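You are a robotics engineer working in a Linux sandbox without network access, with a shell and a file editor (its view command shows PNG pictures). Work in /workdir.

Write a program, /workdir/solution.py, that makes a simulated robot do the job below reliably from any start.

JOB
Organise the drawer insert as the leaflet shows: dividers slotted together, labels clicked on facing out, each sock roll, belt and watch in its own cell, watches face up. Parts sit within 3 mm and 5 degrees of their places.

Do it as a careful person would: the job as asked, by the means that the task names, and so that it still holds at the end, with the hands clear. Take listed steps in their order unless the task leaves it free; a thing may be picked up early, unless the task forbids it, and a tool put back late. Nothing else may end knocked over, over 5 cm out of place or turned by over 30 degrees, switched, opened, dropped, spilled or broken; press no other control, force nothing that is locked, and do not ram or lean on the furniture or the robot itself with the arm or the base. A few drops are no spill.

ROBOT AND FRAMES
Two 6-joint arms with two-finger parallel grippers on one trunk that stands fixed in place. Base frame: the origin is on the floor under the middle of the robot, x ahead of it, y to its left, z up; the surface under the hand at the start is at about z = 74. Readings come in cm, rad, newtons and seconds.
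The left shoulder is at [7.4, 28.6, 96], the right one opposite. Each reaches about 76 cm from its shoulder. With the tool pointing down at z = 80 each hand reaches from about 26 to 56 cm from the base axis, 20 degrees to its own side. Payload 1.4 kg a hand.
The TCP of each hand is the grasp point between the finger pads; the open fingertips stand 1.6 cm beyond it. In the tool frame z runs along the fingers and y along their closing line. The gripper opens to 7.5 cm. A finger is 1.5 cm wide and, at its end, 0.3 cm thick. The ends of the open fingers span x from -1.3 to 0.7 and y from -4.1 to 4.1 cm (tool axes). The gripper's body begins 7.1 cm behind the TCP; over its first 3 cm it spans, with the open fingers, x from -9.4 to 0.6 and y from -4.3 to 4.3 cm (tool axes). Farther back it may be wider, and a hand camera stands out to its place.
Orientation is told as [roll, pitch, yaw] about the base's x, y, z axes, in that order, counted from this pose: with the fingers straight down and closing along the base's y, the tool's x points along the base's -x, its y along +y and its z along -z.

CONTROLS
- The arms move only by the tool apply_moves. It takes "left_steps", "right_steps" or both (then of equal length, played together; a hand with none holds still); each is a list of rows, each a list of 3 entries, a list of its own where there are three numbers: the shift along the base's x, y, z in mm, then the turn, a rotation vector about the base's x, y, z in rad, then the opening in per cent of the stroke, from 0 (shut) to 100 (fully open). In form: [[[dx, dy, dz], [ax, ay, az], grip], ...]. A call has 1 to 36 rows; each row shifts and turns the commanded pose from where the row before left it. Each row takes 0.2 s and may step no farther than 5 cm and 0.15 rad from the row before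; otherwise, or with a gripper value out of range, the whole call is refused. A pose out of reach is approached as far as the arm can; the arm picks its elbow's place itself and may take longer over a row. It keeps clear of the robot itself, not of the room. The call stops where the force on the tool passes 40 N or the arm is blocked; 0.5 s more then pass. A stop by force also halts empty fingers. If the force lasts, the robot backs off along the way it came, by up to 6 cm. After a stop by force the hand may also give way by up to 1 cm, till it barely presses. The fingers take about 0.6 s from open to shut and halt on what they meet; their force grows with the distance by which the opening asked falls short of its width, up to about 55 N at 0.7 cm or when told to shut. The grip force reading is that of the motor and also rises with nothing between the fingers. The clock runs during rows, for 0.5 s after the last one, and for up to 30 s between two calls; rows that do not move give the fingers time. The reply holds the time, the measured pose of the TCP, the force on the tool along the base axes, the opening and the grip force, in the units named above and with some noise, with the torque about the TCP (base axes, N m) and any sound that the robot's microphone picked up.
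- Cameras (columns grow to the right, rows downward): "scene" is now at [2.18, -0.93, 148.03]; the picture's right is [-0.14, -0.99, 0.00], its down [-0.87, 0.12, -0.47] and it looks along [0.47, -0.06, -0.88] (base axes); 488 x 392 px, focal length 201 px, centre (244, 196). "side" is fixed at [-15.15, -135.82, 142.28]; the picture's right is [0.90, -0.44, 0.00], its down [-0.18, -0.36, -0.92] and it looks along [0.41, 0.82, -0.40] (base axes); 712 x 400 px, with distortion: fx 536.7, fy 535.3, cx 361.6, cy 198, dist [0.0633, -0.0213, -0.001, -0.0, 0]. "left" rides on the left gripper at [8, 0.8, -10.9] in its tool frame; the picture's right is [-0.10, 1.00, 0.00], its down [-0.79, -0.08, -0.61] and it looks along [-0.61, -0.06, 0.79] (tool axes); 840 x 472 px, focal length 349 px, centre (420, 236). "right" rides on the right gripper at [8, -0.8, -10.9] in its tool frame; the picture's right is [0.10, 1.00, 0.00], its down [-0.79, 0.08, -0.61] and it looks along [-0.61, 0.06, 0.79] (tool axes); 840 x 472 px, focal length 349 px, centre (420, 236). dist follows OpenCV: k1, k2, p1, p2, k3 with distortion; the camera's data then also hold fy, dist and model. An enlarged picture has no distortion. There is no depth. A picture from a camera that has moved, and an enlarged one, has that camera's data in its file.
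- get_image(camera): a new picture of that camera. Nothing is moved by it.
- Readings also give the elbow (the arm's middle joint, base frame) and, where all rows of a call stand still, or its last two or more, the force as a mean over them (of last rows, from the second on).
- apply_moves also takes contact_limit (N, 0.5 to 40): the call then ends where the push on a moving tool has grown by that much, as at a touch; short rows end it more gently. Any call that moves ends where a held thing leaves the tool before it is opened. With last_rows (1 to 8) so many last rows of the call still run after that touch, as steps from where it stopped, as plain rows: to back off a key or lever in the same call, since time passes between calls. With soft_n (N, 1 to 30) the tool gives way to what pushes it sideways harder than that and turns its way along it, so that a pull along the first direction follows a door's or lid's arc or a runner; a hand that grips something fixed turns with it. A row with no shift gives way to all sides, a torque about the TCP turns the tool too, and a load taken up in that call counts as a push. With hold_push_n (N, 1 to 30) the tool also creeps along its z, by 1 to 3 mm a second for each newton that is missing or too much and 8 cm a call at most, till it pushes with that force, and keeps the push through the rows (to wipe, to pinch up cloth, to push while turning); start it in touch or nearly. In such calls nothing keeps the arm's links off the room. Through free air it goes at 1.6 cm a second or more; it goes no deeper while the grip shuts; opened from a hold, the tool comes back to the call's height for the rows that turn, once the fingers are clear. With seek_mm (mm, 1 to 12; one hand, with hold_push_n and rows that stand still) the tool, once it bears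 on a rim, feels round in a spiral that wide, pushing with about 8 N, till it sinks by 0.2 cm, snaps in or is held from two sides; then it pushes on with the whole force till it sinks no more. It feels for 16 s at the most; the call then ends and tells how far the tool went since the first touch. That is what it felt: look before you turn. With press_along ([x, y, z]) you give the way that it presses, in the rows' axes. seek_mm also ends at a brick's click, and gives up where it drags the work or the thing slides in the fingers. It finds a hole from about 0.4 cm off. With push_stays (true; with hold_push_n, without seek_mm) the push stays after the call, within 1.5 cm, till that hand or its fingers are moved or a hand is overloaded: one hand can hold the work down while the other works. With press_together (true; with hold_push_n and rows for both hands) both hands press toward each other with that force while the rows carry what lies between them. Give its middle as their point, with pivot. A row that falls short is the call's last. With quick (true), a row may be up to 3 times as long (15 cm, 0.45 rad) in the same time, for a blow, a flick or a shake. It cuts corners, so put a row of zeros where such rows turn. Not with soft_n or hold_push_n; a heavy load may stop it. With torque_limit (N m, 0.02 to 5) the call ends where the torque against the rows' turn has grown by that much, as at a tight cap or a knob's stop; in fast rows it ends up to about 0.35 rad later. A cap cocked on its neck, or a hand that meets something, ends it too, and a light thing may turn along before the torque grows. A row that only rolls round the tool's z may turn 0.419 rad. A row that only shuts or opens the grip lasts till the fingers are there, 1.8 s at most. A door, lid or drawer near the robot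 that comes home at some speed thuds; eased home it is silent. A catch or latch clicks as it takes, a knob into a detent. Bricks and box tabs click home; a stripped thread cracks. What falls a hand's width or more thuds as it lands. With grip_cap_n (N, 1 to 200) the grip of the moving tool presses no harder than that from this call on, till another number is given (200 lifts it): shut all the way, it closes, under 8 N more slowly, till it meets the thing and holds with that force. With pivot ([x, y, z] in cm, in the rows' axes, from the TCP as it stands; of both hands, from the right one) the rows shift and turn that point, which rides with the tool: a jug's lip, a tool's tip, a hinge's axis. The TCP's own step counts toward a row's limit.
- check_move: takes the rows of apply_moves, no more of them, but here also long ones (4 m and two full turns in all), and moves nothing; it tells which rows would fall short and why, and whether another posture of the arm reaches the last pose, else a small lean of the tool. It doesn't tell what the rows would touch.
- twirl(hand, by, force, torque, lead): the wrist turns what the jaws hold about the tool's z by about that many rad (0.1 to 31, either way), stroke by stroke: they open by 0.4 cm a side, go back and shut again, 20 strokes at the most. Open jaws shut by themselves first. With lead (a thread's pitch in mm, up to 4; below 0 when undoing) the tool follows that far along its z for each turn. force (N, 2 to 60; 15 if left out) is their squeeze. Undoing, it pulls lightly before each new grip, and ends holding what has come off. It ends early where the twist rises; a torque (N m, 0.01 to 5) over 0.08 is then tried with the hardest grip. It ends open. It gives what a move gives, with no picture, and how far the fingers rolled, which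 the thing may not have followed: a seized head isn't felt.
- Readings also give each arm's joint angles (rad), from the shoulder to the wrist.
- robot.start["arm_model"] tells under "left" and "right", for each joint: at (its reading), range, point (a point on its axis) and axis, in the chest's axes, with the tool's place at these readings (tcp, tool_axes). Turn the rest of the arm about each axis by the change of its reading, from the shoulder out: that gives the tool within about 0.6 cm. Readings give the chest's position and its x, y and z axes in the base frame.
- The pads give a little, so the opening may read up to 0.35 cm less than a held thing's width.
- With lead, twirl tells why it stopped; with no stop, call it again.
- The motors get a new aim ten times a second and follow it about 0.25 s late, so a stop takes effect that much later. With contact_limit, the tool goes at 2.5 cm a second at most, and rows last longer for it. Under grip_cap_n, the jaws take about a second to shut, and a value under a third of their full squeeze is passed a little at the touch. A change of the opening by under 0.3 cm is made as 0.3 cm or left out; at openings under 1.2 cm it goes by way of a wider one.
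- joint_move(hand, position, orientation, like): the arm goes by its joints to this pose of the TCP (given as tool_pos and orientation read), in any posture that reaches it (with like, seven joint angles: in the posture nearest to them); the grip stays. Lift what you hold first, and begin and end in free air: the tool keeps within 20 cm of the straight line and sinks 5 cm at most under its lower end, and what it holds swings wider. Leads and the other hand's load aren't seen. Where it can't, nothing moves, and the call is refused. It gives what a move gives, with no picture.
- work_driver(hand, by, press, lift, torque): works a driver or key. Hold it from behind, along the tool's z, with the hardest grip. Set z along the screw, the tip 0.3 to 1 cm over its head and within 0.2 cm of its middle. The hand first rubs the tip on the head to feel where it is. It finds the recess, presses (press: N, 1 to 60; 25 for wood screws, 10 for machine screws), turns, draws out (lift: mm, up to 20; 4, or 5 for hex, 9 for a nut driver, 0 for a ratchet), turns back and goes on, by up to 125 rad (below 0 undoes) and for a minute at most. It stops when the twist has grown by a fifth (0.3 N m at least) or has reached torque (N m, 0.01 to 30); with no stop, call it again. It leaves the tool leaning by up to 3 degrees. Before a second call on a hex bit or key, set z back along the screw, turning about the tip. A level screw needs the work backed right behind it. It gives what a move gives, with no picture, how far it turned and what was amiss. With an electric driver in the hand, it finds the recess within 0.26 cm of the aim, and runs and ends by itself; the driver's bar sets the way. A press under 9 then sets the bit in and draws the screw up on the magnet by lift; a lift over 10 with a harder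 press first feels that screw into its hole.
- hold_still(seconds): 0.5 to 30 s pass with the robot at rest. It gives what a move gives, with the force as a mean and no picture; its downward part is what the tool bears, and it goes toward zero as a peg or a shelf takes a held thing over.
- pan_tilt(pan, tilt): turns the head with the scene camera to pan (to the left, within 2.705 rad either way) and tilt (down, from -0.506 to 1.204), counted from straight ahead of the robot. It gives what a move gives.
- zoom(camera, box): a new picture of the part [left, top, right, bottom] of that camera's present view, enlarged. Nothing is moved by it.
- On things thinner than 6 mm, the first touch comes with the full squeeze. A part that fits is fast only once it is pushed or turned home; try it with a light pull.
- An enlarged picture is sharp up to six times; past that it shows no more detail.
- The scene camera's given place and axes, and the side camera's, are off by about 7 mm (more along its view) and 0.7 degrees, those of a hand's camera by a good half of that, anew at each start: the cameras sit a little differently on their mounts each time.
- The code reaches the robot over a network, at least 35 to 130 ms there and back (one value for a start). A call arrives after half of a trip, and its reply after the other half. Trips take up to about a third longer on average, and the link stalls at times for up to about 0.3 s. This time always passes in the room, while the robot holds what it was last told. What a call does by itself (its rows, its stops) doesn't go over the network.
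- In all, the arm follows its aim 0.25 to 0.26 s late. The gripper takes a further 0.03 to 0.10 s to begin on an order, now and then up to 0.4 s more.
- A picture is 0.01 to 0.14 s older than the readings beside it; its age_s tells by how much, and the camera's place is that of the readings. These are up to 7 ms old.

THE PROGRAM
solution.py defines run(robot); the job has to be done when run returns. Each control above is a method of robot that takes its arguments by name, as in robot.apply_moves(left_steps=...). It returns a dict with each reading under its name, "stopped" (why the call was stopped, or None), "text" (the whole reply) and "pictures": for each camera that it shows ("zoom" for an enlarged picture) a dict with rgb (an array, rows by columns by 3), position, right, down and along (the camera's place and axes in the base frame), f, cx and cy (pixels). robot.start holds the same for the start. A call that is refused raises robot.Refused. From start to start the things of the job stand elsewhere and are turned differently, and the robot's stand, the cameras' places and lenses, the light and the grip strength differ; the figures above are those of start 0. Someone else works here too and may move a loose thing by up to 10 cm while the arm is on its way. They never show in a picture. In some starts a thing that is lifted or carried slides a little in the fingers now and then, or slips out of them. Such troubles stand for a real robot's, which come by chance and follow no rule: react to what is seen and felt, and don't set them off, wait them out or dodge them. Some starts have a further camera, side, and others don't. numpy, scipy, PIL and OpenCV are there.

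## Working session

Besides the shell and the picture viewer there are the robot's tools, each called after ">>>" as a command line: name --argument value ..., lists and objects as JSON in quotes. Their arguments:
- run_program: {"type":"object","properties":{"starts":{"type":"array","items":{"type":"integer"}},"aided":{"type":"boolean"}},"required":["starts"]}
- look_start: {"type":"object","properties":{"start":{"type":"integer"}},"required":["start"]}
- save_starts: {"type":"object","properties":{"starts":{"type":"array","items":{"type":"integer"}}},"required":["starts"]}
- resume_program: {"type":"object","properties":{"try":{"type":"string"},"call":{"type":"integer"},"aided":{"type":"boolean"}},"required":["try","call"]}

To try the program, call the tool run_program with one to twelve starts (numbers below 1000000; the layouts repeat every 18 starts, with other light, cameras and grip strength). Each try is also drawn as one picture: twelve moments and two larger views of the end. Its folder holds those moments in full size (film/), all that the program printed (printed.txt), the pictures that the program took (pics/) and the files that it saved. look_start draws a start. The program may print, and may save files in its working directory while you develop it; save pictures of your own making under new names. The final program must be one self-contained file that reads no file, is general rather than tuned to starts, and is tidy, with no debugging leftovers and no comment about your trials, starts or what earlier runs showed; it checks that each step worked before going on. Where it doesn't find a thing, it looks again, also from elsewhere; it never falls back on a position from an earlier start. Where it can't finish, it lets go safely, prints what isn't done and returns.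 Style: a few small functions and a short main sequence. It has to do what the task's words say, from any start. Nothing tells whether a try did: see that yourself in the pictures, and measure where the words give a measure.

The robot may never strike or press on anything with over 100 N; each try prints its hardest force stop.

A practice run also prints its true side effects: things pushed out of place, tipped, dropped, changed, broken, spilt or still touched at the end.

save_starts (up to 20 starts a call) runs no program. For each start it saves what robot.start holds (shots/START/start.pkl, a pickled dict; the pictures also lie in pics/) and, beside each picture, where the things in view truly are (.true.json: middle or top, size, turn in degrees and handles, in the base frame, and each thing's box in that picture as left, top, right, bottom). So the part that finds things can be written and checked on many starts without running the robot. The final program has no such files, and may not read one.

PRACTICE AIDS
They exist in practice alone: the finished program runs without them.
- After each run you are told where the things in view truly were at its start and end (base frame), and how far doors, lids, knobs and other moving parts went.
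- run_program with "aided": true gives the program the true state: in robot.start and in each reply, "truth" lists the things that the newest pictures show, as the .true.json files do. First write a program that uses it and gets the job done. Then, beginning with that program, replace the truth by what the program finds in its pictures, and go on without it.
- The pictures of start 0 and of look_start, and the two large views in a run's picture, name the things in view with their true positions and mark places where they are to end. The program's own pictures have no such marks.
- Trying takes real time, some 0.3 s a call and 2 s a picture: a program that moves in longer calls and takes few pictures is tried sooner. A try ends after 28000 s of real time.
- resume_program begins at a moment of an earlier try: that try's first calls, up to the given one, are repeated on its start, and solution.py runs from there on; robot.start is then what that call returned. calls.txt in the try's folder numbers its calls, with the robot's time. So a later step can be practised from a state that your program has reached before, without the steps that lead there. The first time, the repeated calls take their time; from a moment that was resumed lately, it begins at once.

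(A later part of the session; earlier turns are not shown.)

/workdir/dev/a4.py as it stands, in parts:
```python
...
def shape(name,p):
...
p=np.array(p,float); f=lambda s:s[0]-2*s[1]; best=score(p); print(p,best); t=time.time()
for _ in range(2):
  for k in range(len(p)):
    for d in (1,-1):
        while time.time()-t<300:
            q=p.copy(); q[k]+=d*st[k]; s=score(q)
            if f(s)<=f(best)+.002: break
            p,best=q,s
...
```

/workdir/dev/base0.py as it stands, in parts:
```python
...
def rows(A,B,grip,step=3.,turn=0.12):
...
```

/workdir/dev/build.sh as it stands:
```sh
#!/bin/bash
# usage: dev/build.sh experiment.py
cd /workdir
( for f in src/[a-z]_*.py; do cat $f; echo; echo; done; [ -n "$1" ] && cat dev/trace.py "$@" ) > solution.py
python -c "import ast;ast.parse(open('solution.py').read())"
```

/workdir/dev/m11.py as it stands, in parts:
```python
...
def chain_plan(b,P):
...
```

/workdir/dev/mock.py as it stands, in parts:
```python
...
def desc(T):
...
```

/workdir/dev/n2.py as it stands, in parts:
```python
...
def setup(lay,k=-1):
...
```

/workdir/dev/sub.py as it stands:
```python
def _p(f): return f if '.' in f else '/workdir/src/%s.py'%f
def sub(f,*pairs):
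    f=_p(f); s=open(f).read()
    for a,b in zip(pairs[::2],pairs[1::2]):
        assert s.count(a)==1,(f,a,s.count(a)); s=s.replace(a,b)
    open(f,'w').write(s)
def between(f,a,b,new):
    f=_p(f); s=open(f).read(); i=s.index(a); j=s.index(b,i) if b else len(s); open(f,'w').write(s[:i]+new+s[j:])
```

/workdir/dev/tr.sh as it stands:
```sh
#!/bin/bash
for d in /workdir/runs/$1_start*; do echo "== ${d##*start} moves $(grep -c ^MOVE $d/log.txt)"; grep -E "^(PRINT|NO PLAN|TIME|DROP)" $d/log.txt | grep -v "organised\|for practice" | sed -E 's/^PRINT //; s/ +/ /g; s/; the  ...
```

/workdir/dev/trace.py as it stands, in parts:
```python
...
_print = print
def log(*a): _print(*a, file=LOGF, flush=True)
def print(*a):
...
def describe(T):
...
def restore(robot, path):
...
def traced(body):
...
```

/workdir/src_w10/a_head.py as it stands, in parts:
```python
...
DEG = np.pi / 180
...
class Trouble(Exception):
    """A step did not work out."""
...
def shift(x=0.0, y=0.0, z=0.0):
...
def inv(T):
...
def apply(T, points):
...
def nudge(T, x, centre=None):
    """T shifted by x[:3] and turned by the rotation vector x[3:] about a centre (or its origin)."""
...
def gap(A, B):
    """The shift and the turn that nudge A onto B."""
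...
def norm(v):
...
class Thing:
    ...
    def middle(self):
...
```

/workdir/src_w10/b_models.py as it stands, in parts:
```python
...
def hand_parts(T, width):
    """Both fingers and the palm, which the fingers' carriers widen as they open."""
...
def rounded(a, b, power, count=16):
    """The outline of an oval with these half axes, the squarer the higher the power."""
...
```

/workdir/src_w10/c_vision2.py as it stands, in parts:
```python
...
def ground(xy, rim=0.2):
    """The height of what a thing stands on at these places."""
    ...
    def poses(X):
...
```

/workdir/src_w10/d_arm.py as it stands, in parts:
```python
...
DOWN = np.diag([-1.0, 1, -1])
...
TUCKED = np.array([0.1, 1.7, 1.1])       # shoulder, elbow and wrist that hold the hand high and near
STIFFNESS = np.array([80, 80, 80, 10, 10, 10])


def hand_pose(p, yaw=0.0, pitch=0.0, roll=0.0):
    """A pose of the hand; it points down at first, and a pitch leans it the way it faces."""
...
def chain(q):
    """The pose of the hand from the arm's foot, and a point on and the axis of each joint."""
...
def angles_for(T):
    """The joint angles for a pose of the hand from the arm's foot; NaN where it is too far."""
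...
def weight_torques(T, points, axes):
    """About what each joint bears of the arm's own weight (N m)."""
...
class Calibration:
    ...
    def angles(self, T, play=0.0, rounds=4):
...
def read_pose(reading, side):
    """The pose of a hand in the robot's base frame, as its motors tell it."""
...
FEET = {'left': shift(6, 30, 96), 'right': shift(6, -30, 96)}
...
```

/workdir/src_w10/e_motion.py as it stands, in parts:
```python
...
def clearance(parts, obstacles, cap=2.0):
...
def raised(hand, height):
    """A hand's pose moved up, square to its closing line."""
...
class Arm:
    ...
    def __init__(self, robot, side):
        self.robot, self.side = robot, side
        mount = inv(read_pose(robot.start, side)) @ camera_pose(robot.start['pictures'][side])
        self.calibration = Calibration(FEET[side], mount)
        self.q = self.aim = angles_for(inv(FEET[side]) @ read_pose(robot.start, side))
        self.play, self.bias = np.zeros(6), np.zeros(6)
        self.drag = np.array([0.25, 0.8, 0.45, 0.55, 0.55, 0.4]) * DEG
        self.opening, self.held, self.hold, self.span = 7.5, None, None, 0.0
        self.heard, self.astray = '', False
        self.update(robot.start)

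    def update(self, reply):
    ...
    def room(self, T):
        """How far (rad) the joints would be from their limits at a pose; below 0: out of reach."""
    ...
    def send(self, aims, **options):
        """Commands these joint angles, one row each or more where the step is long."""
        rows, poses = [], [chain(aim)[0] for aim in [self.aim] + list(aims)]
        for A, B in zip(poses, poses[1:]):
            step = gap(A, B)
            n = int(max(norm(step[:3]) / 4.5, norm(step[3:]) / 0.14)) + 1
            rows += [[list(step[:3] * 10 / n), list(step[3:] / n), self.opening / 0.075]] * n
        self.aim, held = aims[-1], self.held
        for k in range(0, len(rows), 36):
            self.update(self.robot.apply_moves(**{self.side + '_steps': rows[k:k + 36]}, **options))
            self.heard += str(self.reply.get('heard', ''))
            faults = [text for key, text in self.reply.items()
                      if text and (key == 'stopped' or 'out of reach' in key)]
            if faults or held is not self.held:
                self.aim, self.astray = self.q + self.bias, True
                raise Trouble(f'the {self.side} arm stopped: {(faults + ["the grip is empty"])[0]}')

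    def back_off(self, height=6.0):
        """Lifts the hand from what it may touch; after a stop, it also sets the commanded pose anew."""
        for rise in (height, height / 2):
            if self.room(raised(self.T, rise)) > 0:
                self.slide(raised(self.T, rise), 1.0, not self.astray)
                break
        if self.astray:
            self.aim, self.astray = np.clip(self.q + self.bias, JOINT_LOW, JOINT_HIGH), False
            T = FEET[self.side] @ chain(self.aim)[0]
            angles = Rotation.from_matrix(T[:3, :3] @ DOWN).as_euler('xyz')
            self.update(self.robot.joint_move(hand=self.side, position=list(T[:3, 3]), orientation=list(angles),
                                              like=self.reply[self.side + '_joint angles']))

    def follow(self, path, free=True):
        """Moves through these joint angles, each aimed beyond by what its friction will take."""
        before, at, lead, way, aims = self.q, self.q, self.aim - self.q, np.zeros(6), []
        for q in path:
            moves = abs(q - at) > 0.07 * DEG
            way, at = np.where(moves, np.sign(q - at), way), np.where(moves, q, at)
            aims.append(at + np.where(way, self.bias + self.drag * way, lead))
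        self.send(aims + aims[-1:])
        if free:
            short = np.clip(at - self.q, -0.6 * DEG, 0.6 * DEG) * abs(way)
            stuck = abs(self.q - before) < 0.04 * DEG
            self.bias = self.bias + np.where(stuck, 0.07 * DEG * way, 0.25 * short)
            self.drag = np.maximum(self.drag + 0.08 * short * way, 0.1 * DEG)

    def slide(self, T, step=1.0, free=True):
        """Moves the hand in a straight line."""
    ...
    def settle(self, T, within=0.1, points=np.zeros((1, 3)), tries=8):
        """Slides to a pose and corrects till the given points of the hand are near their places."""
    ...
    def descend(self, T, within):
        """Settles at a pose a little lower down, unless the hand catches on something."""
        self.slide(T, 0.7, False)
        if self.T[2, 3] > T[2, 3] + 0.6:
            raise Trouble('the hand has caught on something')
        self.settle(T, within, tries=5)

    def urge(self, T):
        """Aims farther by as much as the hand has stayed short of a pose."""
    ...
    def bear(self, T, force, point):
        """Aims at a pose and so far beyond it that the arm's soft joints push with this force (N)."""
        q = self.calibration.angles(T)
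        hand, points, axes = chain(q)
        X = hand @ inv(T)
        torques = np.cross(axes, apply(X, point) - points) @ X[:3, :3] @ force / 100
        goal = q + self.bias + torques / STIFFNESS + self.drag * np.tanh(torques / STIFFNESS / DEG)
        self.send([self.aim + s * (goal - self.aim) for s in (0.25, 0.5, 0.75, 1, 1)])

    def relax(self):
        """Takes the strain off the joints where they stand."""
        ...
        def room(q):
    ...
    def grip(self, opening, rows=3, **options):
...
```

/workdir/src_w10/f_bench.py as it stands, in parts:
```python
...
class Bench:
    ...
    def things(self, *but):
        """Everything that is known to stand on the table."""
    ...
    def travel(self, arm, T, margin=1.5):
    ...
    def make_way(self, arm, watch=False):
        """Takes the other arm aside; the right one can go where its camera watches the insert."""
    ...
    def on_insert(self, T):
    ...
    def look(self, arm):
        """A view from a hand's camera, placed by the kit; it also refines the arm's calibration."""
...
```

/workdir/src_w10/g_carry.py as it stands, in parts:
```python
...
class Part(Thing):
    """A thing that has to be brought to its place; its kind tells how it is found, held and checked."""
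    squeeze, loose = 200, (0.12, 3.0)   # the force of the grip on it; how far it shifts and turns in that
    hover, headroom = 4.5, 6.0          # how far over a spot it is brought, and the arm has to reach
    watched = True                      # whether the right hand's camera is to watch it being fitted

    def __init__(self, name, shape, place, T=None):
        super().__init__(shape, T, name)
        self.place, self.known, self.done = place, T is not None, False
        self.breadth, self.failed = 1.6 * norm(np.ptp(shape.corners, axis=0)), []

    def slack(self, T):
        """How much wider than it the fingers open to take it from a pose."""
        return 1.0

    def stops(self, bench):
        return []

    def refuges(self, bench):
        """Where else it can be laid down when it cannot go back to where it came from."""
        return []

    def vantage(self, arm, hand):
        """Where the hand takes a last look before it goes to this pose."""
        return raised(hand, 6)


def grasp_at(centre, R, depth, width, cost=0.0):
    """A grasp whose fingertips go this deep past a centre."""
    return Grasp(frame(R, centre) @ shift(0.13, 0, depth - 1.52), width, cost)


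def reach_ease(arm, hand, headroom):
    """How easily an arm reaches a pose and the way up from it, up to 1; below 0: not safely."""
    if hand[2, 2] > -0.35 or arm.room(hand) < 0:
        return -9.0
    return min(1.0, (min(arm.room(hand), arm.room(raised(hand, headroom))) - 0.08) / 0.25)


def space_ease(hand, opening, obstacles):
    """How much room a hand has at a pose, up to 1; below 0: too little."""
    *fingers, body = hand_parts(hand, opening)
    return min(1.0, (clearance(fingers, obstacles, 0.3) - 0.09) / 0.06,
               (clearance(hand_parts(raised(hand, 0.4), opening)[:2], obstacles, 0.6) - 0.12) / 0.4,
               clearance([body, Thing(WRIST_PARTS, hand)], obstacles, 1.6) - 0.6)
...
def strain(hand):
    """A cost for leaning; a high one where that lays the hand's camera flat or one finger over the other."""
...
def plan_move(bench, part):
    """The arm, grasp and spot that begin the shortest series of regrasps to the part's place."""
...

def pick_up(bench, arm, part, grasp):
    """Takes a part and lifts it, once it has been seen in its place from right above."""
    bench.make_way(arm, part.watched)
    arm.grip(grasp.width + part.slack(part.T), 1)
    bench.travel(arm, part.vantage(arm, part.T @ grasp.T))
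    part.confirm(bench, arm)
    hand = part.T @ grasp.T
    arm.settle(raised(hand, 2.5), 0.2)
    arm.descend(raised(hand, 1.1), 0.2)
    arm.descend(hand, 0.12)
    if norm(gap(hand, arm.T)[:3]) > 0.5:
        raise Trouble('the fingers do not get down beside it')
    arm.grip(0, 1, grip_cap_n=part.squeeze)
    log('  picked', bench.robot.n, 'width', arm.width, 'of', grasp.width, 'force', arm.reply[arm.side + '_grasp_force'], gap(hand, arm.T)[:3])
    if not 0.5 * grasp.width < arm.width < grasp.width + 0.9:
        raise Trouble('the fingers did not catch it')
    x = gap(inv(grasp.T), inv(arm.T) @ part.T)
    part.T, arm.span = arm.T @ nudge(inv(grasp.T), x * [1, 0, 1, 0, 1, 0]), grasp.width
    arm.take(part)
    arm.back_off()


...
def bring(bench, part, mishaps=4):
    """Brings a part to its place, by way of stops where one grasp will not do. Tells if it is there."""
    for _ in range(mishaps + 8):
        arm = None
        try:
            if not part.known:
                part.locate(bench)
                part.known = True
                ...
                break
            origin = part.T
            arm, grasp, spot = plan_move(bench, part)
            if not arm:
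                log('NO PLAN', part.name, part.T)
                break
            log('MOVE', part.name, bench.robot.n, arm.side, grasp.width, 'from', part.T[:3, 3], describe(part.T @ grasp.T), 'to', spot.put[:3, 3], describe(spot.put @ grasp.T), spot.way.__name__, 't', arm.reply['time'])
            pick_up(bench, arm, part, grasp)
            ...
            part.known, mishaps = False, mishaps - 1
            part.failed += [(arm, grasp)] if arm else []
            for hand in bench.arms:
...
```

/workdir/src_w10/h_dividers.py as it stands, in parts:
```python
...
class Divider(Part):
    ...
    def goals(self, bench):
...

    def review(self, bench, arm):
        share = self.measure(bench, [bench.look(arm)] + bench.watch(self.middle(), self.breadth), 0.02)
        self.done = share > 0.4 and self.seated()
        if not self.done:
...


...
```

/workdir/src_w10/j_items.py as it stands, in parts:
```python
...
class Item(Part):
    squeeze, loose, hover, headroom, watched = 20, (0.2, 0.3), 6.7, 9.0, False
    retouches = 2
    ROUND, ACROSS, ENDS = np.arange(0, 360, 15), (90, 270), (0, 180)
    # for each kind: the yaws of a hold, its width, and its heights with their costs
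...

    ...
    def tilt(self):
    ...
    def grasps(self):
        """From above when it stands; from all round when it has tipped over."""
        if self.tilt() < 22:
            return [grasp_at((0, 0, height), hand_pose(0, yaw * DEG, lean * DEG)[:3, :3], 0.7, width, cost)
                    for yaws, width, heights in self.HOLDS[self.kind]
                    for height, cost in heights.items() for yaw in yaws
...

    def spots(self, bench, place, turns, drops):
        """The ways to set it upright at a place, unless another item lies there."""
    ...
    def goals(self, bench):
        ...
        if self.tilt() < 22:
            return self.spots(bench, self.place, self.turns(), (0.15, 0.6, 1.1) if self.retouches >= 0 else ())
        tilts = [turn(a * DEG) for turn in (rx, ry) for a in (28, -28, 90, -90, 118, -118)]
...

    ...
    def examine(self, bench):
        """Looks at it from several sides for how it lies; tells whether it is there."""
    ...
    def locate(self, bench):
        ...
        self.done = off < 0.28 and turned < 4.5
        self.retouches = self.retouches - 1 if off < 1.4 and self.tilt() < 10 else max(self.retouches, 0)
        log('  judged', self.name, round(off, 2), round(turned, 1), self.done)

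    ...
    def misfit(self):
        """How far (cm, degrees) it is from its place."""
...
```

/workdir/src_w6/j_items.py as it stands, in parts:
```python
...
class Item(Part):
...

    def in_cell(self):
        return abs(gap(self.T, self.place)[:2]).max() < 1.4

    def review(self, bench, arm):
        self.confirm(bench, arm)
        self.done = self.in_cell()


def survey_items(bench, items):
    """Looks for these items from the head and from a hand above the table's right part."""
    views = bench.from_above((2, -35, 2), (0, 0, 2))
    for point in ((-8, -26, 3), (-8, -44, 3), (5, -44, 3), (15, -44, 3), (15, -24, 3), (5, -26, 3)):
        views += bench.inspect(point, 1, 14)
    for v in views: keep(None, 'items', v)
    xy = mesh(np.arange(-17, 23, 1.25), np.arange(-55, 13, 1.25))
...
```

```bash
cd /workdir && cat > /tmp/e.py <<'EOF'
exec(open('/workdir/dev/sub.py').read())
sub('e_motion',
"""        self.q = self.aim = angles_for(inv(FEET[side]) @ read_pose(robot.start, side))
        self.play, self.bias = np.zeros(6), np.zeros(6)
        self.drag = np.array([0.25, 0.8, 0.45, 0.55, 0.55, 0.4]) * DEG
""","""        self.command = inv(FEET[side]) @ read_pose(robot.start, side)
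        self.q = self.aim = angles_for(self.command)
        self.play, self.bias = np.zeros(6), np.zeros(6)
        self.drag = np.array([0.19, 0.32, 0.36, 0.47, 0.4, 0.3]) * DEG
""",
"""        rows, poses = [], [chain(aim)[0] for aim in [self.aim] + list(aims)]
        for A, B in zip(poses, poses[1:]):
            step = gap(A, B)
            n = int(max(norm(step[:3]) / 4.5, norm(step[3:]) / 0.14)) + 1
            rows += [[list(step[:3] * 10 / n), list(step[3:] / n), self.opening / 0.075]] * n
""","""        rows, grain = [], np.repeat([0.01, 0.01 * DEG], 3)      # the robot rounds each row to this
        for pose in [chain(aim)[0] for aim in aims]:
            step = gap(self.command, pose)
            for left in range(int(max(norm(step[:3]) / 4.5, norm(step[3:]) / 0.14)) + 1, 0, -1):
                step = np.round(gap(self.command, pose) / left / grain) * grain
                self.command = nudge(self.command, step)
                rows.append([list(step[:3] * 10), list(step[3:]), self.opening / 0.075])
""",
"""            T = FEET[self.side] @ chain(self.aim)[0]
""","""            self.command = chain(self.aim)[0]
            T = FEET[self.side] @ self.command
""",
"""    def follow(self, path, free=True):
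""","""    def lag(self, q, way):
        \"\"\"By how much joints that move these ways stay behind their aims, from friction and weight.\"\"\"
        load = weight_torques(*chain(q)) * DEG
        return self.bias - SAG * load + (self.drag + LOAD_FRICTION * abs(load)) * way

    def follow(self, path, free=True):
""",
"np.where(way, self.bias + self.drag * way, lead)","np.where(way, self.lag(at, way), lead)",
"""            self.bias = self.bias + np.where(stuck, 0.07 * DEG * way, 0.25 * short)
            self.drag = np.maximum(self.drag + 0.08 * short * way, 0.1 * DEG)
""","""            self.bias = 0.9 * self.bias + np.where(stuck, 0.06 * DEG * way, 0.12 * short)
            self.drag = np.maximum(self.drag + 0.04 * short * way, 0.1 * DEG)
""",
"goal = q + self.bias + torques / STIFFNESS + self.drag * np.tanh(torques / STIFFNESS / DEG)",
"goal = q + torques / STIFFNESS + self.lag(q, np.tanh(torques / STIFFNESS / DEG))",
"""        self.slide(T, 0.7, False)
        if self.T[2, 3] > T[2, 3] + 0.6:
            raise Trouble('the hand has caught on something')
        self.settle(T, within, tries=5)
""","""        for _ in range(2):
            self.slide(T, 0.7, False)
            if self.T[2, 3] < T[2, 3] + 0.6:
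                return self.settle(T, within, tries=5)
        raise Trouble('the hand has caught on something')
""")
sub('d_arm',"STIFFNESS = np.array([80, 80, 80, 10, 10, 10])\n","""STIFFNESS = np.array([80, 80, 80, 10, 10, 10])                 # N m per rad
SAG = np.array([0, 0.02, 0.025, 0.15, 0.25, 0])                # degrees per N m of the arm's own weight
LOAD_FRICTION = np.array([0, 0.045, 0, 0, 0.04, 0])
""")
EOF
python /tmp/e.py; dev/tr.sh 031; ls runs/031_start94/ck* runs/031_start85/ck* | tr '\n' ' '; cat dev/lib.py | head -40
```

```text
== 84 moves 29
NO PLAN back long divider [[ 1. 0. 0. 2. ]
NO PLAN brown belt [[ 0.9 0.44 0. -0.01]
NO PLAN brown belt [[ 0.97 0.24 0. -0.03]
NO PLAN brown belt [[ 0.97 0.24 0. -0.03]
1290 Not done: brown belt
== 85 moves 27
269 pink label: it does not go over the wall; trying again
595 pink sock: the left arm stopped: stopped in row 9 (left hand): the held thing left the tool
NO PLAN pink sock [[ 1. -0.07 0. 9.6 ]
NO PLAN pink sock [[ 1. -0.06 0. 9.59]
NO PLAN gold watch [[ 1. 0. 0.02 15.1 ]
940 blue watch: the fingers do not get down beside it
963 blue watch: the fingers do not get down beside it
NO PLAN gold watch [[ 1. -0.01 0. 15.1 ]
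NO PLAN pink sock [[ 1. -0.06 0. 9.59]
NO PLAN gold watch [[ 1. -0.01 0. 15.1 ]
1122 Not done: pink sock, gold watch
== 86 moves 29
559 white sock: the hand has caught on something
626 grey sock: the right arm stopped: stopped in row 10 (right hand): the held thing left the tool
765 pink sock: the hand has caught on something
== 87 moves 0
24 Stopping: the right arm could not be calibrated
26 Not done: back long divider, front long divider, right short divider, middle short divider, left short divi
== 88 moves 28
909 brown belt: the left arm stopped: stopped in row 7 (left hand): the held thing left the tool
== 89 moves 29
NO PLAN grey sock [[-1. 0. 0. -0.7 ]
NO PLAN grey sock [[-1. 0.01 0. -0.85]
NO PLAN grey sock [[-1. 0.01 0. -0.85]
1280 Not done: grey sock
== 90 moves 27
795 black belt: the right arm stopped: stopped in row 10 (right hand): the held thing left the tool
== 91 moves 24
125 back long divider: it does not go down its slots; trying again
NO PLAN pink label [[ 0.01 0.02 1. 10.24]
NO PLAN pink label [[ 0.01 0.02 1. 10.24]
752 black belt: the right arm stopped: stopped in row 9 (right hand): the held thing left the tool
815 brown belt: the fingers did not catch it
898 gold watch: the hand has caught on something
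1022 Not done: pink label
== 92 moves 24
== 93 moves 28
379 green label: it does not go over the wall; trying again
404 green label: it does not go over the wall; trying again
490 green label: it does not go over the wall; trying again
515 green label: it does not go over the wall; trying again
520 green label: a pose is out of reach of the left arm; trying again
520 green label: a pose is out of reach of the left arm
601 green label: it does not go over the wall; trying again
621 green label: it does not go over the wall; trying again
642 green label: it does not go over the wall; trying again
667 green label: it does not go over the wall
1042 pink sock: the fingers do not get down beside it
== 94 moves 25
== 95 moves 29
457 yellow label: the hand has caught on something
865 teal sock: the hand has caught on something; trying again
NO PLAN black sock [[ 1. -0. -0.05 -8.05]
1235 Not done: black sock
runs/031_start85/ck_1029_blue_watch.pkl runs/031_start85/ck_1106_red_watch.pkl runs/031_start85/ck_1118_gold_watch.pkl runs/031_start85/ck_1122_gold_watch.pkl runs/031_start85/ck_1122_pink_sock.pkl runs/031_start85/ck_123_front_long_divider.pkl runs/031_start85/ck_161_right_short_divider.pkl runs/031_start85/ck_193_middle_short_divider.pkl runs/031_start85/ck_231_left_short_divider.pkl runs/031_start85/ck_320_pink_label.pkl runs/031_start85/ck_415_green_label.pkl runs/031_start85/ck_464_yellow_label.pkl runs/031_start85/ck_518_white_sock.pkl runs/031_start85/ck_547_grey_sock.pkl runs/031_start85/ck_582_black_sock.pkl runs/031_start85/ck_615_pink_sock.pkl runs/031_start85/ck_682_teal_sock.pkl runs/031_start85/ck_728_red_sock.pkl runs/031_start85/ck_738_pink_sock.pkl runs/031_start85/ck_836_black_belt.pkl runs/031_start85/ck_869_brown_belt.pkl runs/031_start85/ck_90_back_long_divider.pkl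 runs/031_start85/ck_919_cream_belt.pkl runs/031_start85/ck_919_gold_watch.pkl runs/031_start94/ck_1023_blue_watch.pkl runs/031_start94/ck_1056_red_watch.pkl runs/031_start94/ck_121_front_long_divider.pkl runs/031_start94/ck_158_right_short_divider.pkl runs/031_start94/ck_190_middle_short_divider.pkl runs/031_start94/ck_222_left_short_divider.pkl runs/031_start94/ck_298_pink_label.pkl runs/031_start94/ck_366_green_label.pkl runs/031_start94/ck_522_yellow_label.pkl runs/031_start94/ck_611_white_sock.pkl runs/031_start94/ck_643_grey_sock.pkl runs/031_start94/ck_683_black_sock.pkl runs/031_start94/ck_728_pink_sock.pkl runs/031_start94/ck_769_teal_sock.pkl runs/031_start94/ck_800_red_sock.pkl runs/031_start94/ck_845_black_belt.pkl runs/031_start94/ck_888_brown_belt.pkl runs/031_start94/ck_89_back_long_divider.pkl runs/031_start94/ck_928_cream_belt.pkl runs/031_start94/ck_976_gold_watch.pkl import sys,pickle,glob,json,time,os
os.chdir('/workdir'); sys.path.insert(0,'/workdir/dev')
for _f in sorted(glob.glob('/workdir/src/[a-y]_*.py')): exec(compile(open(_f).read(),_f,'exec'))
from show import pics,tile
from scipy.optimize import least_squares
np.set_printoptions(precision=2,suppress=True,linewidth=170)
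def load_pic(path):
    p=json.load(open(path+'.json')); p['rgb']=cv2.imread(path+'.png')[:,:,::-1].copy(); return p
def overlay(view,movers,others=[],sc=1,col=(255,0,0),im=None,gamma=0.75):
    if im is None: im=cv2.resize((255*(view.image/255)**gamma).astype(np.uint8),None,fx=sc,fy=sc,interpolation=cv2.INTER_CUBIC)
    P=expected_edges(view,movers,others,3000)[0]
    for u in (view.pixel(P)+0.5)*sc-0.5: cv2.circle(im,tuple(int(x) for x in np.round(u*16)),11,col,-1,cv2.LINE_AA,4)
    return im
def render(view,things,k=2):
    W,H=view.size//k; uv=np.stack(np.meshgrid(np.arange(W),np.arange(H)),-1).reshape(-1,2)*float(k)
    return (np.exp(cast(view,things,uv)[1])-12).clip(0,255).reshape(H,W,3).astype(np.uint8)
def views(run,want=lambda n,tag:True):
    out=[]
    for n,tag,T,f,c,jpg,things,*cov in pickle.load(open(glob.glob(f'runs/{run}*')[0]+'/views.pkl','rb')):
        if not want(n,tag): continue
        v=View(dict(f=f,cx=c[0]+.5,cy=c[1]+.5,rgb=np.zeros((4,4,3))),T); v.image=cv2.imdecode(jpg,1).astype(np.float32); v.size=np.array(v.image.shape[1::-1]); v.burnt=(v.image[...,:2].min(-1)>232).astype(np.float32); v.n,v.tag,v.things=n,tag,things; v.cover=[Thing(cshape(sol),U) for U,sol in cov[0]] if cov else []; out.append(v)
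    return out
KIT=Shape(insert_solids()+rack_solids())
def rack(): return [Thing(KIT)]+[Thing(LONG if y<26 else SHORT,shift(2,y,2)) for y in RACK_Y]
def found(v,movers,others=[],sc=1):
    im=cv2.resize((255*(v.image/255)**0.8).astype(np.uint8),None,fx=sc,fy=sc,interpolation=cv2.INTER_CUBIC)
    P,N,C=expected_edges(v,movers,others,2000)
    if len(P)>1:
        e,cl=measure_edges(v,P,N,C,2); ok=cl*(abs(((e-v.pixel(P))*N).sum(1))<1.2)
        for u,o in zip((v.pixel(P)+.5)*sc-.5,ok): cv2.circle(im,tuple(int(x) for x in np.round(u*16)),18,(int(255*(1-o)),int(200*o),0),-1,cv2.LINE_AA,4)
    return im

_CS={}
def cshape(sol):
    k=np.vstack(sol).tobytes()
    if k not in _CS: _CS[k]=Shape([(c,BLACK) for c in sol],50)
    return _CS[k]
def shape_of(n): return LABELS[n][0] if n in LABELS else ITEMS[n][0] if n in ITEMS else LONG if 'long' in n else SHORT
def things_of(v): return [Thing(shape_of(n),T,n) for n,T in v.things]
def log(*a): pass
```

```bash
cd /workdir && grep -A3 "NO PLAN" runs/031_start85/log.txt | tail -9; grep "^MOVE.*\(sock\|belt\|watch\)" runs/031_start85/log.txt | sed 's/  */ /g' | cut -c1-160; cat > dev/x13.py <<'EOF'
def resumed(robot, path):
    b = restore(robot, path)
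    for a in b.arms:
        a.update(robot.start)
        if not hasattr(a, 'command'):
            a.bias, a.drag = np.zeros(6), np.array([0.19, 0.32, 0.36, 0.47, 0.4, 0.3]) * DEG
            a.aim = a.q; a.command = chain(a.q)[0]; T = FEET[a.side] @ a.command
            a.update(robot.joint_move(hand=a.side, position=list(T[:3, 3]), orientation=list(Rotation.from_matrix(T[:3, :3] @ DOWN).as_euler('xyz')), like=a.reply[a.side + '_joint angles']))
    return b
EOF
cat > dev/x14.py <<'EOF'
def drag(b, it, d, back, force, opening=0.0):
    d = np.r_[d, 0]; way = d / norm(d); obstacles = b.things(it) + b.limits; best = []
    for arm, yaw, lean in itertools.product(b.arms, range(-90, 91, 15), (0, 10, 20, 30, 40)):
        T = hand_pose(it.middle() - back * way + (0, 0, 4), yaw * DEG, lean * DEG) @ shift(0.13, 0, -1.52)
        if arm.room(T) < 0.1: continue
        for _ in range(5): T = shift(z=-clearance(hand_parts(T, opening)[:2], [it])) @ T
        e = min(reach_ease(arm, T, 6), reach_ease(arm, shift(*d) @ T, 6), space_ease(T, opening, obstacles), space_ease(shift(*d) @ T, opening, obstacles))
        if e > 0: best.append((e - strain(T), arm, T))
    _, arm, T = max(best, key=lambda x: x[0])
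    b.make_way(arm); arm.grip(opening, 1); b.travel(arm, raised(T, 5)); b.look(arm)
    arm.settle(shift(z=0.7) @ T, 0.15); arm.slide(T, 0.7, False)
    arm.bear(T, (0, 0, -force), T[:3, 3]); A = arm.T; f0 = arm.reply[arm.side + '_wrist_force']
    q0 = arm.calibration.angles(T); q1 = arm.calibration.angles(shift(*d) @ T)
    arm.send([arm.aim + s * (q1 - q0) for s in (0.25, 0.5, 0.75, 1, 1)])
    tr = [gap(A, arm.T)[:3]]
    for _ in range(4):
        left = d - gap(A, arm.T)[:3] * (1, 1, 0)
        if left @ way < 0.15: break
        arm.urge(shift(*left) @ arm.T); tr.append(gap(A, arm.T)[:3])
    f1 = arm.reply[arm.side + '_wrist_force']
    arm.relax(); arm.back_off(); before = it.T
    it.examine(b)
    _print(it.name, arm.side, describe(T), 'd', d[:2], 'back', back, 'F', force, 'touch', gap(T, A)[:3], f0, f1, 'hand', *tr, '\n    item', gap(before, it.T)[:3], (gap(before, it.T)[3:] / DEG).round())
def body(robot):
    b = resumed(robot, '/workdir/runs/031_start85/ck_1122_pink_sock.pkl')
    I = {t.name: t for t in b.items}
    for name, d, back, force, opening in (('brown belt', (0, 0.7), 0, 3, 0), ('brown belt', (-0.7, -0.7), 1, 6, 2), ('teal sock', (0, 0.7), 1.2, 3, 0), ('teal sock', (0.9, 0), 1.2, 3, 0), ('red watch', (0, -0.7), 0.8, 3, 0), ('red watch', (-0.9, 0), 0.8, 3, 0), ('pink sock', (-1.4, 0), 1.2, 3, 0)):
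        try: drag(b, I[name], d, back, force, opening)
        except (Trouble, ValueError) as t: _print(name, t)
run = traced(body)
EOF
dev/build.sh dev/x13.py dev/x14.py
```

```text
NO PLAN pink sock [[  1.    -0.06   0.     9.59]
 [  0.06   1.     0.   -11.13]
 [  0.     0.     1.     0.8 ]
 [  0.     0.     0.     1.  ]]
--
NO PLAN gold watch [[  1.    -0.01   0.    15.1 ]
 [  0.01   1.     0.   -22.08]
 [  0.     0.     1.     0.  ]
 [  0.     0.     0.     1.  ]]
MOVE white sock 483 left 5.6 from [ 6.35 -22.02 -0.02] [yaw -6 lean 42] to [ 8. 11.25 1.4 ] [yaw -0 lean 46] set_down t 941.2
MOVE grey sock 518 left 4.9 from [-10.97 -30.88 -0.03] [yaw -91 lean 30] to [ 0. 11.25 0.95] [yaw -90 lean 28] set_down t 1085.2
MOVE black sock 547 right 4.9 from [ 6.42 -39.78 0.01] [yaw -85 lean 43] to [-8. 11.25 1.9 ] [yaw 90 lean 41] set_down t 1013.1
MOVE pink sock 582 left 4.9 from [ -2.19 -22. -0.08] [yaw -96 lean 28] to [8. 3.75 0.95] [yaw -90 lean 28] set_down t 1232.6
MOVE teal sock 615 right 5.6 from [ 15.18 -30.86 -0.04] [yaw -1 lean 28] to [ -4. -24. 0.15] [yaw -0 lean 28] set_down t 1215.3
MOVE teal sock 654 left 4.9 from [ -4.02 -23.99 0. ] [yaw -90 lean 28] to [0. 3.75 0.95] [yaw -90 lean 28] set_down t 1350.3
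MOVE red sock 682 right 4.9 from [ -1.9 -41.41 -0.06] [yaw -59 lean 29] to [-8. 3.75 0.95] [yaw 90 lean 28] set_down t 1422.8
MOVE black belt 750 right 5.7 from [ 17.39 -43.24 0. ] [yaw -13 lean 35] to [-10. -30. 0.15] [yaw -30 lean 35] set_down t 1671.8
MOVE black belt 797 left 5.7 from [-10.32 -29.89 0. ] [yaw -62 lean 28] to [ 8. -3.75 1.9 ] [yaw -45 lean 28] set_down t 1631.3
MOVE brown belt 836 left 5.7 from [-11.09 -21.86 -0.04] [yaw -150 lean 1] to [ 0. -3.75 0.95] [yaw -90 lean 0] set_down t 1852.2
MOVE cream belt 869 right 5.7 from [ -2.34 -30.91 -0.02] [yaw -75 lean 10] to [-8. -3.75 1.9 ] [yaw 45 lean 10] set_down t 1780.5
MOVE blue watch 919 right 4.45 from [-12.02 -41.07 -0.07] [yaw 8 lean 21] to [ 0. -11.25 0.95] [yaw 90 lean 20] set_down t 2002.1
MOVE blue watch 949 right 4.45 from [-12.01 -41.15 0. ] [yaw 10 lean 20] to [ 0. -11.25 0.95] [yaw 90 lean 20] set_down t 2080.3
MOVE blue watch 972 right 5.25 from [-12.01 -41.16 0. ] [yaw 100 lean 20] to [ 0. -11.25 1.4 ] [yaw -0 lean 20] set_down t 2121.3
MOVE red watch 1029 right 4.45 from [ 6.38 -30.81 -0.03] [yaw -90 lean 10] to [ -8. -11.25 0.95] [yaw 90 lean 10] set_down t 2206.6
MOVE red watch 1079 left 4.45 from [ -7.62 -11.31 0.8 ] [yaw -92 lean 0] to [ -8. -11.25 0.95] [yaw -90 lean 0] set_down t 2335.9
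```

>>> resume_program --try "031_start85" --call 1122

```text
start 85: the program ran to its end; ended at 2777 s after 152 calls; force stops 0; side effects: none; picture: runs/032_start85/film.png
truly, at the start (base frame, cm): drawer insert middle [45.5, 11.0, 78.0], turned -90.0 degrees; long divider middle [47.5, 31.5, 76.8], turned 0.0 degrees; long divider middle [47.5, 35.3, 76.8], turned 0.0 degrees; short divider middle [47.5, 39.1, 76.8], turned 0.0 degrees; short divider middle [47.5, 42.9, 76.8], turned 0.0 degrees; short divider middle [47.5, 46.7, 76.8], turned 0.0 degrees; sock roll middle [51.9, -11.0, 77.2], turned -96.0 degrees; sock roll middle [34.5, -19.8, 77.2], turned -90.0 degrees; sock roll middle [51.9, -28.6, 77.2], turned -84.0 degrees; sock roll middle [43.2, -11.0, 77.2], turned -96.0 degrees; sock roll middle [60.6, -19.8, 77.2], turned -90.0 degrees; sock roll middle [43.6, -30.3, 77.2], turned -58.0 degrees; coiled belt middle [62.8, -32.3, 76.3], turned -76.0 degrees; coiled belt middle [34.5, -11.0, 76.3], turned 20.0 degrees; coiled belt middle [43.2, -19.8, 76.3], turned 130.0 degrees; padded watch middle [60.6, -11.0, 77.0], turned -90.0 degrees
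truly, at the end (base frame, cm): drawer insert middle [45.4, 11.0, 78.0], turned -90.0 degrees; long divider middle [49.5, 11.1, 77.6], turned -90.0 degrees; long divider middle [41.4, 11.0, 77.6], turned -90.0 degrees; short divider middle [45.4, 3.5, 77.6], turned 0.0 degrees; short divider middle [45.5, 11.0, 77.6], turned 0.0 degrees; short divider middle [45.4, 18.5, 77.6], turned 0.0 degrees; sock roll middle [53.4, 22.2, 78.0], turned -91.0 degrees; sock roll middle [45.4, 22.3, 78.0], turned -90.0 degrees; sock roll middle [37.4, 22.2, 78.0], turned 90.0 degrees; sock roll middle [53.1, -0.5, 78.0], turned -69.0 degrees; sock roll middle [46.2, 15.2, 78.0], turned -90.0 degrees; sock roll middle [37.5, 14.8, 78.0], turned 90.0 degrees; coiled belt middle [53.4, 7.2, 77.1], turned -71.0 degrees; coiled belt middle [44.9, 7.4, 77.1], turned 80.0 degrees; coiled belt middle [37.4, 7.2, 77.1], turned -104.0 degrees; padded watch middle [60.6, -11.0, 77.0], turned -90.0 degrees
brown belt left [yaw 60 lean 0] d [0.  0.7] back 0 F 3 touch [ 0.08 -0.08  0.07] [-0.5, 0.3, 4.4] [3.9, -3.3, 5.2] hand [0.05 0.12 0.01] [ 0.05  0.21 -0.05] [ 0.03  0.71 -0.06] 
    item [-0.01  0.41  0.  ] [ 0.  0. -1.]
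brown belt left [yaw -90 lean 10] d [-0.7 -0.7] back 1 F 6 touch [ 0.02 -0.03  0.03] [0.7, -1.0, 7.1] [5.8, -0.3, 8.3] hand [-0.09 -0.11 -0.04] [-0.23 -0.21 -0.07] [-0.72 -0.72 -0.07] 
    item [-0.52 -0.5   0.  ] [0. 0. 8.]
teal sock left [yaw 60 lean 0] d [0.  0.7] back 1.2 F 3 touch [ 0.04 -0.    0.07] [4.9, -0.4, 4.7] [3.3, -3.2, 4.2] hand [0.04 0.12 0.  ] [-0.02  0.21 -0.08] [ 0.03  0.32 -0.06] [ 0.02  0.64 -0.08] 
    item [0.04 0.37 0.  ] [ 0.  0. -0.]
teal sock left [yaw -90 lean 0] d [0.9 0. ] back 1.2 F 3 touch [ 0.13 -0.16  0.04] [3.7, -0.9, 5.3] [-5.7, 1.2, 3.6] hand [ 0.06  0.04 -0.04] [ 0.17  0.   -0.05] [ 0.93  0.04 -0.05] 
    item [0.79 0.01 0.  ] [0. 0. 1.]
red watch left [yaw 45 lean 0] d [ 0.  -0.7] back 0.8 F 3 touch [ 0.01 -0.    0.03] [-3.6, 2.8, 3.0] [-3.6, 4.2, 2.2] hand [ 0.01 -0.05  0.02] [-0.04 -0.56  0.02] 
    item [-0.05 -0.35  0.  ] [0. 0. 1.]
red watch left [yaw -90 lean 10] d [-0.9  0. ] back 0.8 F 3 touch [ 0.01 -0.04  0.06] [2.2, -2.8, 6.0] [5.1, -2.3, 4.5] hand [-0.1   0.   -0.04] [-0.25 -0.03 -0.05] [-0.74 -0.04 -0.06] [-0.8  -0.05 -0.05] 
    item [-0.26 -0.01  0.  ] [ 0.  0. -1.]
pink sock left [yaw -60 lean 40] d [-1.4  0. ] back 1.2 F 3 touch [ 0.02  0.15 -0.3 ] [-2.3, 1.1, 2.5] [-1.4, 5.8, -0.1] hand [-1.11  0.94 -1.83] [-1.17  0.82 -1.87] [-1.19  0.68 -1.9 ] [-1.2   0.61 -1.9 ] [-1.23  0.56 -1.9 ] 
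    item [-1.95 -0.37  0.  ] [ 0.  0. 18.]
```

```bash
cd /workdir; cat dev/mock.py dev/n2.py; grep -n "^def \|^class " src/c_vision*.py; grep -n "def mesh" -A14 src/c_vision2.py
```

```text
exec(open('/workdir/dev/lib.py').read())
def log(*a): pass
def keep(*a): pass
LAY={0:(35.5,-4),1:(45.9,-4),2:(40.5,1),3:(40.5,6),4:(40.5,6),5:(45.5,11),6:(39.9,1.9),7:(45.5,-4),8:(35.5,6),9:(40.5,6),10:(40.5,1),11:(45.5,6),12:(50.4,-3.5),13:(45.5,11),14:(45.5,6),15:(50.5,6),16:(40.5,11),17:(45.5,-4)}
def mock(lay,seated=True):
    class R: start=pickle.load(open('shots/0/start.pkl','rb'))
    b=Bench(R,make_dividers(),make_labels(),make_items()); base=inv(shift(*LAY[lay],74.8)); b.limits=[Thing(PLATFORM,base),Thing(PLATFORM,base@shift(1.3)),BEYOND]
    for a in b.arms: a.calibration.foot=base@FEET[a.side]; a.update(a.reply)
    if seated:
        for d in b.dividers: d.T=d.place
    return b
def desc(T):
    R=T[:3,:3]; return 'yaw %.0f lean %.0f'%(np.arctan2(-R[0,1],R[1,1])/DEG,np.sign(-R[2,0])*np.arccos(min(1,-R[2,2]))/DEG)
def chain_plan(b,P):
    out=[]; t=time.time()
    for _ in range(6):
        arm,g,spot=plan_move(b,P)
        if not arm: out.append('FAIL'); break
        out.append('%s w%.1f c%.1f [%s e%.1f/%.1f] -> %s(%.0f,%.0f)[%s e%.1f/%.1f]'%(arm.side[0],g.width,g.cost,desc(P.T@g.T),reach_ease(arm,P.T@g.T,6),space_ease(P.T@g.T,g.width+P.slack(P.T),b.things(P)),spot.way.__name__[:4],*spot.put[:2,3],desc(spot.put@g.T),reach_ease(arm,spot.put@g.T,P.headroom),space_ease(spot.put@g.T,g.width+.4,b.things(P)))); P.T=spot.rest
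        if norm(gap(P.T,P.place)[:3])<0.1: P.done=True; break
    return '%.0fs '%(time.time()-t)+' | '.join(out)
exec(open('/workdir/dev/mock.py').read())
L=pickle.load(open('dev/labs.pkl','rb'))
def setup(lay,k=-1):
    b=mock(lay,True)
    for l in b.labels: l.T=L[lay,l.name.split()[0]][k]
    return b
if __name__=='__main__':
  for lay in map(int,sys.argv[1:]):
    if (lay,'pink') not in L: continue
    b=setup(lay)
    for l in b.labels: print(lay,l.name[0],chain_plan(b,l).replace('yaw ','').replace('lean ',''),flush=True)
src/c_vision.py:3:class View:
src/c_vision.py:29:def camera_pose(picture):
src/c_vision.py:34:def sample(image, uv):
src/c_vision.py:42:def cast(view, things, uv, cover=True):
src/c_vision.py:68:def expected_edges(view, movers, others, most=900):
src/c_vision.py:87:def measure_edges(view, points, normal, contrast, reach):
src/c_vision.py:104:def pixel_rates(view, points, normal, centre):
src/c_vision.py:112:def fit(views, movers, others, doubt, centre=None):
src/c_vision.py:150:def anneal(score, size, count=500, rounds=8):
src/c_vision.py:160:def match(views, movers, others, doubt, centre):
src/c_vision.py:183:def search(view, movers, others, doubt, centre, enough=0.75, tries=4):
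src/c_vision2.py:6:def tones(colour):
src/c_vision2.py:11:def mesh(xs, ys):
src/c_vision2.py:15:def balance(view, things):
src/c_vision2.py:31:def unlike(found, expected, shading):
src/c_vision2.py:38:def ground(xy, rim=0.2):
src/c_vision2.py:45:def likeness(view, shape, R, spots):
src/c_vision2.py:73:def skin(shape):
src/c_vision2.py:88:def resemblance(views, shape, R, middles):
src/c_vision2.py:109:def relief(things, point):
src/c_vision2.py:117:def colour_fit(views, thing):
src/c_vision2.py:123:def polish(views, shape, T, others, reach):
src/c_vision2.py:135:def fit_item(views, shape, sides, point, others):
src/c_vision2.py:163:def item_poses(views, name, xy, turns):
src/c_vision2.py:172:def refine_item(views, name, xy, reach):
src/c_vision2.py:182:def mottled(views, T):
src/c_vision2.py:194:def find_items(views, names, xy):
src/c_vision2.py:215:def label_blobs(view, name):
src/c_vision2.py:232:def label_signs(view, name, point):
src/c_vision2.py:250:def agreement(view, signs, thing, others):
src/c_vision2.py:259:def fit_label(views, name, point, others, likely):
11:def mesh(xs, ys):
12-    return np.stack(np.meshgrid(xs, ys), -1).reshape(-1, 2).astype(float)
13-
14-
15-def balance(view, things):
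16-    """Gives a view its tones, in a light set by mat and table, and what it would show if bare."""
17-    uv = mesh(*[np.arange(0, n, 4) for n in view.size])
18-    depth, colour, index = cast(view, things, uv)
19-    paint = np.exp(colour) - 12
20-    plain = np.min([norm(paint - c) for c in (MAT, WOOD)], 0) < 1
21-    image = view.image + 0.014 * (view.image - 185).clip(0) ** 2      # undoes the highlights' fading
22-    gain = np.median(paint[plain] / (sample(image, uv[plain]) + 1), 0) if plain.sum() > 30 else 1
23-    view.tones = tones(np.minimum(image * gain, 330)).astype(np.float32)
24-    paint[norm(paint - DUSK) < 1] *= 2.5                              # an empty cell's floor is lighter
25-    level = (view.T[2, 3] - TABLE_Z) / np.maximum(-view.ray(uv)[:, 2], 0.05)
```

```bash
cd /workdir && cat > /tmp/e.py <<'EOF'
exec(open('/workdir/dev/sub.py').read())
sub('g_carry',
"""    watched = True                      # whether the right hand's camera is to watch it being fitted
""","""    watched = True                      # whether the right hand's camera is to watch it being fitted
    drags = 4                           # how often it may yet be drawn over the ground
""",
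"""        return raised(hand, 6)

""","""        return raised(hand, 6)

    def nearly_placed(self):
        \"\"\"Whether all that it lacks is a shift over the ground.\"\"\"
        return False

    def clearing(self, bench):
        \"\"\"The straight shift over the ground that best frees it from the things around it.\"\"\"
        corners = apply(self.T, self.shape.corners)
        sides = ConvexHull(corners[:, :2]).equations
        edges = np.vstack([apply(t.T, t.shape.points) for t in bench.things(self) + bench.limits])
        near = (edges[:, 2] > corners[:, 2].min() - 0.3) & (norm((edges - self.middle())[:, :2]) < 12)
        edges = np.unique(np.round(edges[near, :2] * 5), axis=0) / 5
        steps = np.arange(0.1, 6, 0.2)[:, None, None] * rounded(1, 1, 2, 48)
        room = np.array([((edges - ring[:, None]) @ sides[:, :2].T + sides[:, 2]).max(2).min(1) for ring in steps])
        free = np.minimum.accumulate(room) > min(room[0].min(), 0.3) - 0.1
        merit = np.minimum(room, 2.5) - 0.1 * steps[..., 0] - 0.05 * norm(steps) + 9 * free
        return steps.reshape(-1, 2)[merit.argmax()]

""",
"""def pick_up(bench, arm, part, grasp):
""","""def plan_drag(bench, part, step):
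    \"\"\"The arm, and the pose of its shut fingers on the top of a part, to draw it by this step.\"\"\"
    corners, obstacles, plans = apply(part.T, part.shape.corners), bench.things(part) + bench.limits, []
    top = corners[corners[:, 2] > corners[:, 2].max() - 0.2].mean(0)
    top[:2] -= 0.17 * np.ptp(corners[:, 2]) * step / norm(step)       # behind the middle, lest it tip
    for arm, yaw, lean in itertools.product(bench.arms, range(-135, 136, 15), (0, 10, 20, 30, 40, 50)):
        hand = hand_pose(top + (0, 0, 1), yaw * DEG, lean * DEG) @ shift(-0.46 if lean else 0.13, 0, -1.52)
        if arm.room(hand) > 0:
            hand = shift(z=-clearance(hand_parts(hand, 0), [part])) @ hand
            ease = min(min(reach_ease(arm, T, 5), space_ease(T, 0, obstacles)) for T in (hand, shift(*step) @ hand))
            plans += [(ease - strain(hand), arm, hand)] * bool(ease > 0)
    return max(plans, key=lambda plan: plan[0], default=(None,) * 3)[1:]


def drag(bench, arm, hand, step):
    \"\"\"Bears lightly on a part with the shut fingers and draws it over the ground.\"\"\"
    bench.make_way(arm)
    arm.span = 0.0
    arm.grip(0, 1)
    bench.travel(arm, raised(hand, 5))
    bench.look(arm)
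    arm.settle(shift(z=0.7) @ hand, 0.15)
    arm.slide(hand, 0.7, False)
    arm.bear(hand, (0, 0, -3), hand[:3, 3])
    goal = shift(*step * (1 + 0.2 / norm(step))) @ arm.T
    for _ in range(12):
        left = gap(arm.T, goal)
        if left[:2] @ step < 0.1 * norm(step) or left[2] > 0.6:
            break
        arm.urge(shift(*left[:2] / max(1, norm(left[:2]))) @ arm.T)
    arm.relax()
    arm.back_off(5)


def pick_up(bench, arm, part, grasp):
""",
"""        arm = None
        try:
""","""        arm = grasp = None
        try:
""",
"""            arm, grasp, spot = plan_move(bench, part)
            if not arm:
                log('NO PLAN', part.name, part.T)
                break
""","""            if not (part.nearly_placed() and part.drags):
                arm, grasp, spot = plan_move(bench, part)
            if not arm and part.drags and (part.nearly_placed() or part.goals(bench)):
                step, part.drags = part.clearing(bench), part.drags - 1
                arm, hand = plan_drag(bench, part, step)
                log('DRAG', part.name, bench.robot.n, step, arm and (arm.side, describe(hand)))
                if arm and norm(step) > 0.15:
                    drag(bench, arm, hand, step)
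                    part.T, part.known = shift(*step) @ part.T, False
                continue
            if not arm:
                log('NO PLAN', part.name, part.T)
                break
""",
"[(arm, grasp)] if arm else []","[(arm, grasp)] if grasp else []",
"for _ in range(mishaps + 8):","for _ in range(mishaps + 12):")
sub('j_items',
"    retouches = 2\n","    placings = 3                        # how often it may yet be set into its cell, if it lies there\n",
"(0.15, 0.6, 1.1) if self.retouches >= 0 else ())","drops)",
"""        if self.tilt() < 22:
            return self.spots(""","""        if self.tilt() < 22:
            drops = () if self.in_cell() and self.placings <= 0 else (0.15, 0.6, 1.1)
            return self.spots(""",
"""        self.retouches = self.retouches - 1 if off < 1.4 and self.tilt() < 10 else max(self.retouches, 0)
""","",
"""    def review(self, bench, arm):
        self.known = False
""","""    def in_cell(self):
        return self.misfit()[0] < 1.9 and self.tilt() < 10

    def nearly_placed(self):
        return self.in_cell() and self.misfit()[1] < 4.5

    def clearing(self, bench):
        if not bench.on_insert(self.T):
            return super().clearing(bench)
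        return min((item.place[:2, 3] - self.middle()[:2] for item in bench.items), key=norm)

    def review(self, bench, arm):
        self.known, self.placings = False, self.placings - int(self.in_cell())
""")
EOF
python /tmp/e.py; cat > dev/n3.py <<'EOF'
__name__='x'; exec(open('/workdir/dev/n2.py').read())
b=setup(1); l=b.labels[0]; print(l.T, [x.T[:3,3] for x in b.labels])
t=time.time(); s=l.clearing(b); print(s,time.time()-t); arm,h=plan_drag(b,l,s); print(arm and (arm.side,desc(h),apply(h,[-.13,0,1.52])),time.time()-t)
l.T=shift(*s)@l.T; print(chain_plan(b,l))
EOF
timeout 500 python dev/n3.py
```

```text
[[ 0.01  0.02  1.   10.24]
 [-0.01 -1.    0.02 39.32]
 [ 1.   -0.01 -0.01  0.89]
 [ 0.    0.    0.    1.  ]] [array([10.24, 39.32,  0.89]), array([-14.93,  31.74,   0.95]), array([16.25, 38.87,  0.89])]
[-3.43 -0.68] 0.0638113021850586
('left', 'yaw 75 lean 20', array([10.34, 39.9 ,  2.12])) 0.39516615867614746
3s l w1.6 c0.7 [yaw -89 lean -1 e1.0/1.0] -> set_(2,28)[yaw 90 lean 0 e1.0/1.0] | l w4.4 c0.0 [yaw -0 lean 38 e1.0/1.0] -> hang(0,16)[yaw 90 lean -52 e1.0/1.0] | l w1.7 c0.0 [yaw -0 lean 7 e1.0/1.0] -> clic(-12,8)[yaw -90 lean 7 e1.0/1.0]
```

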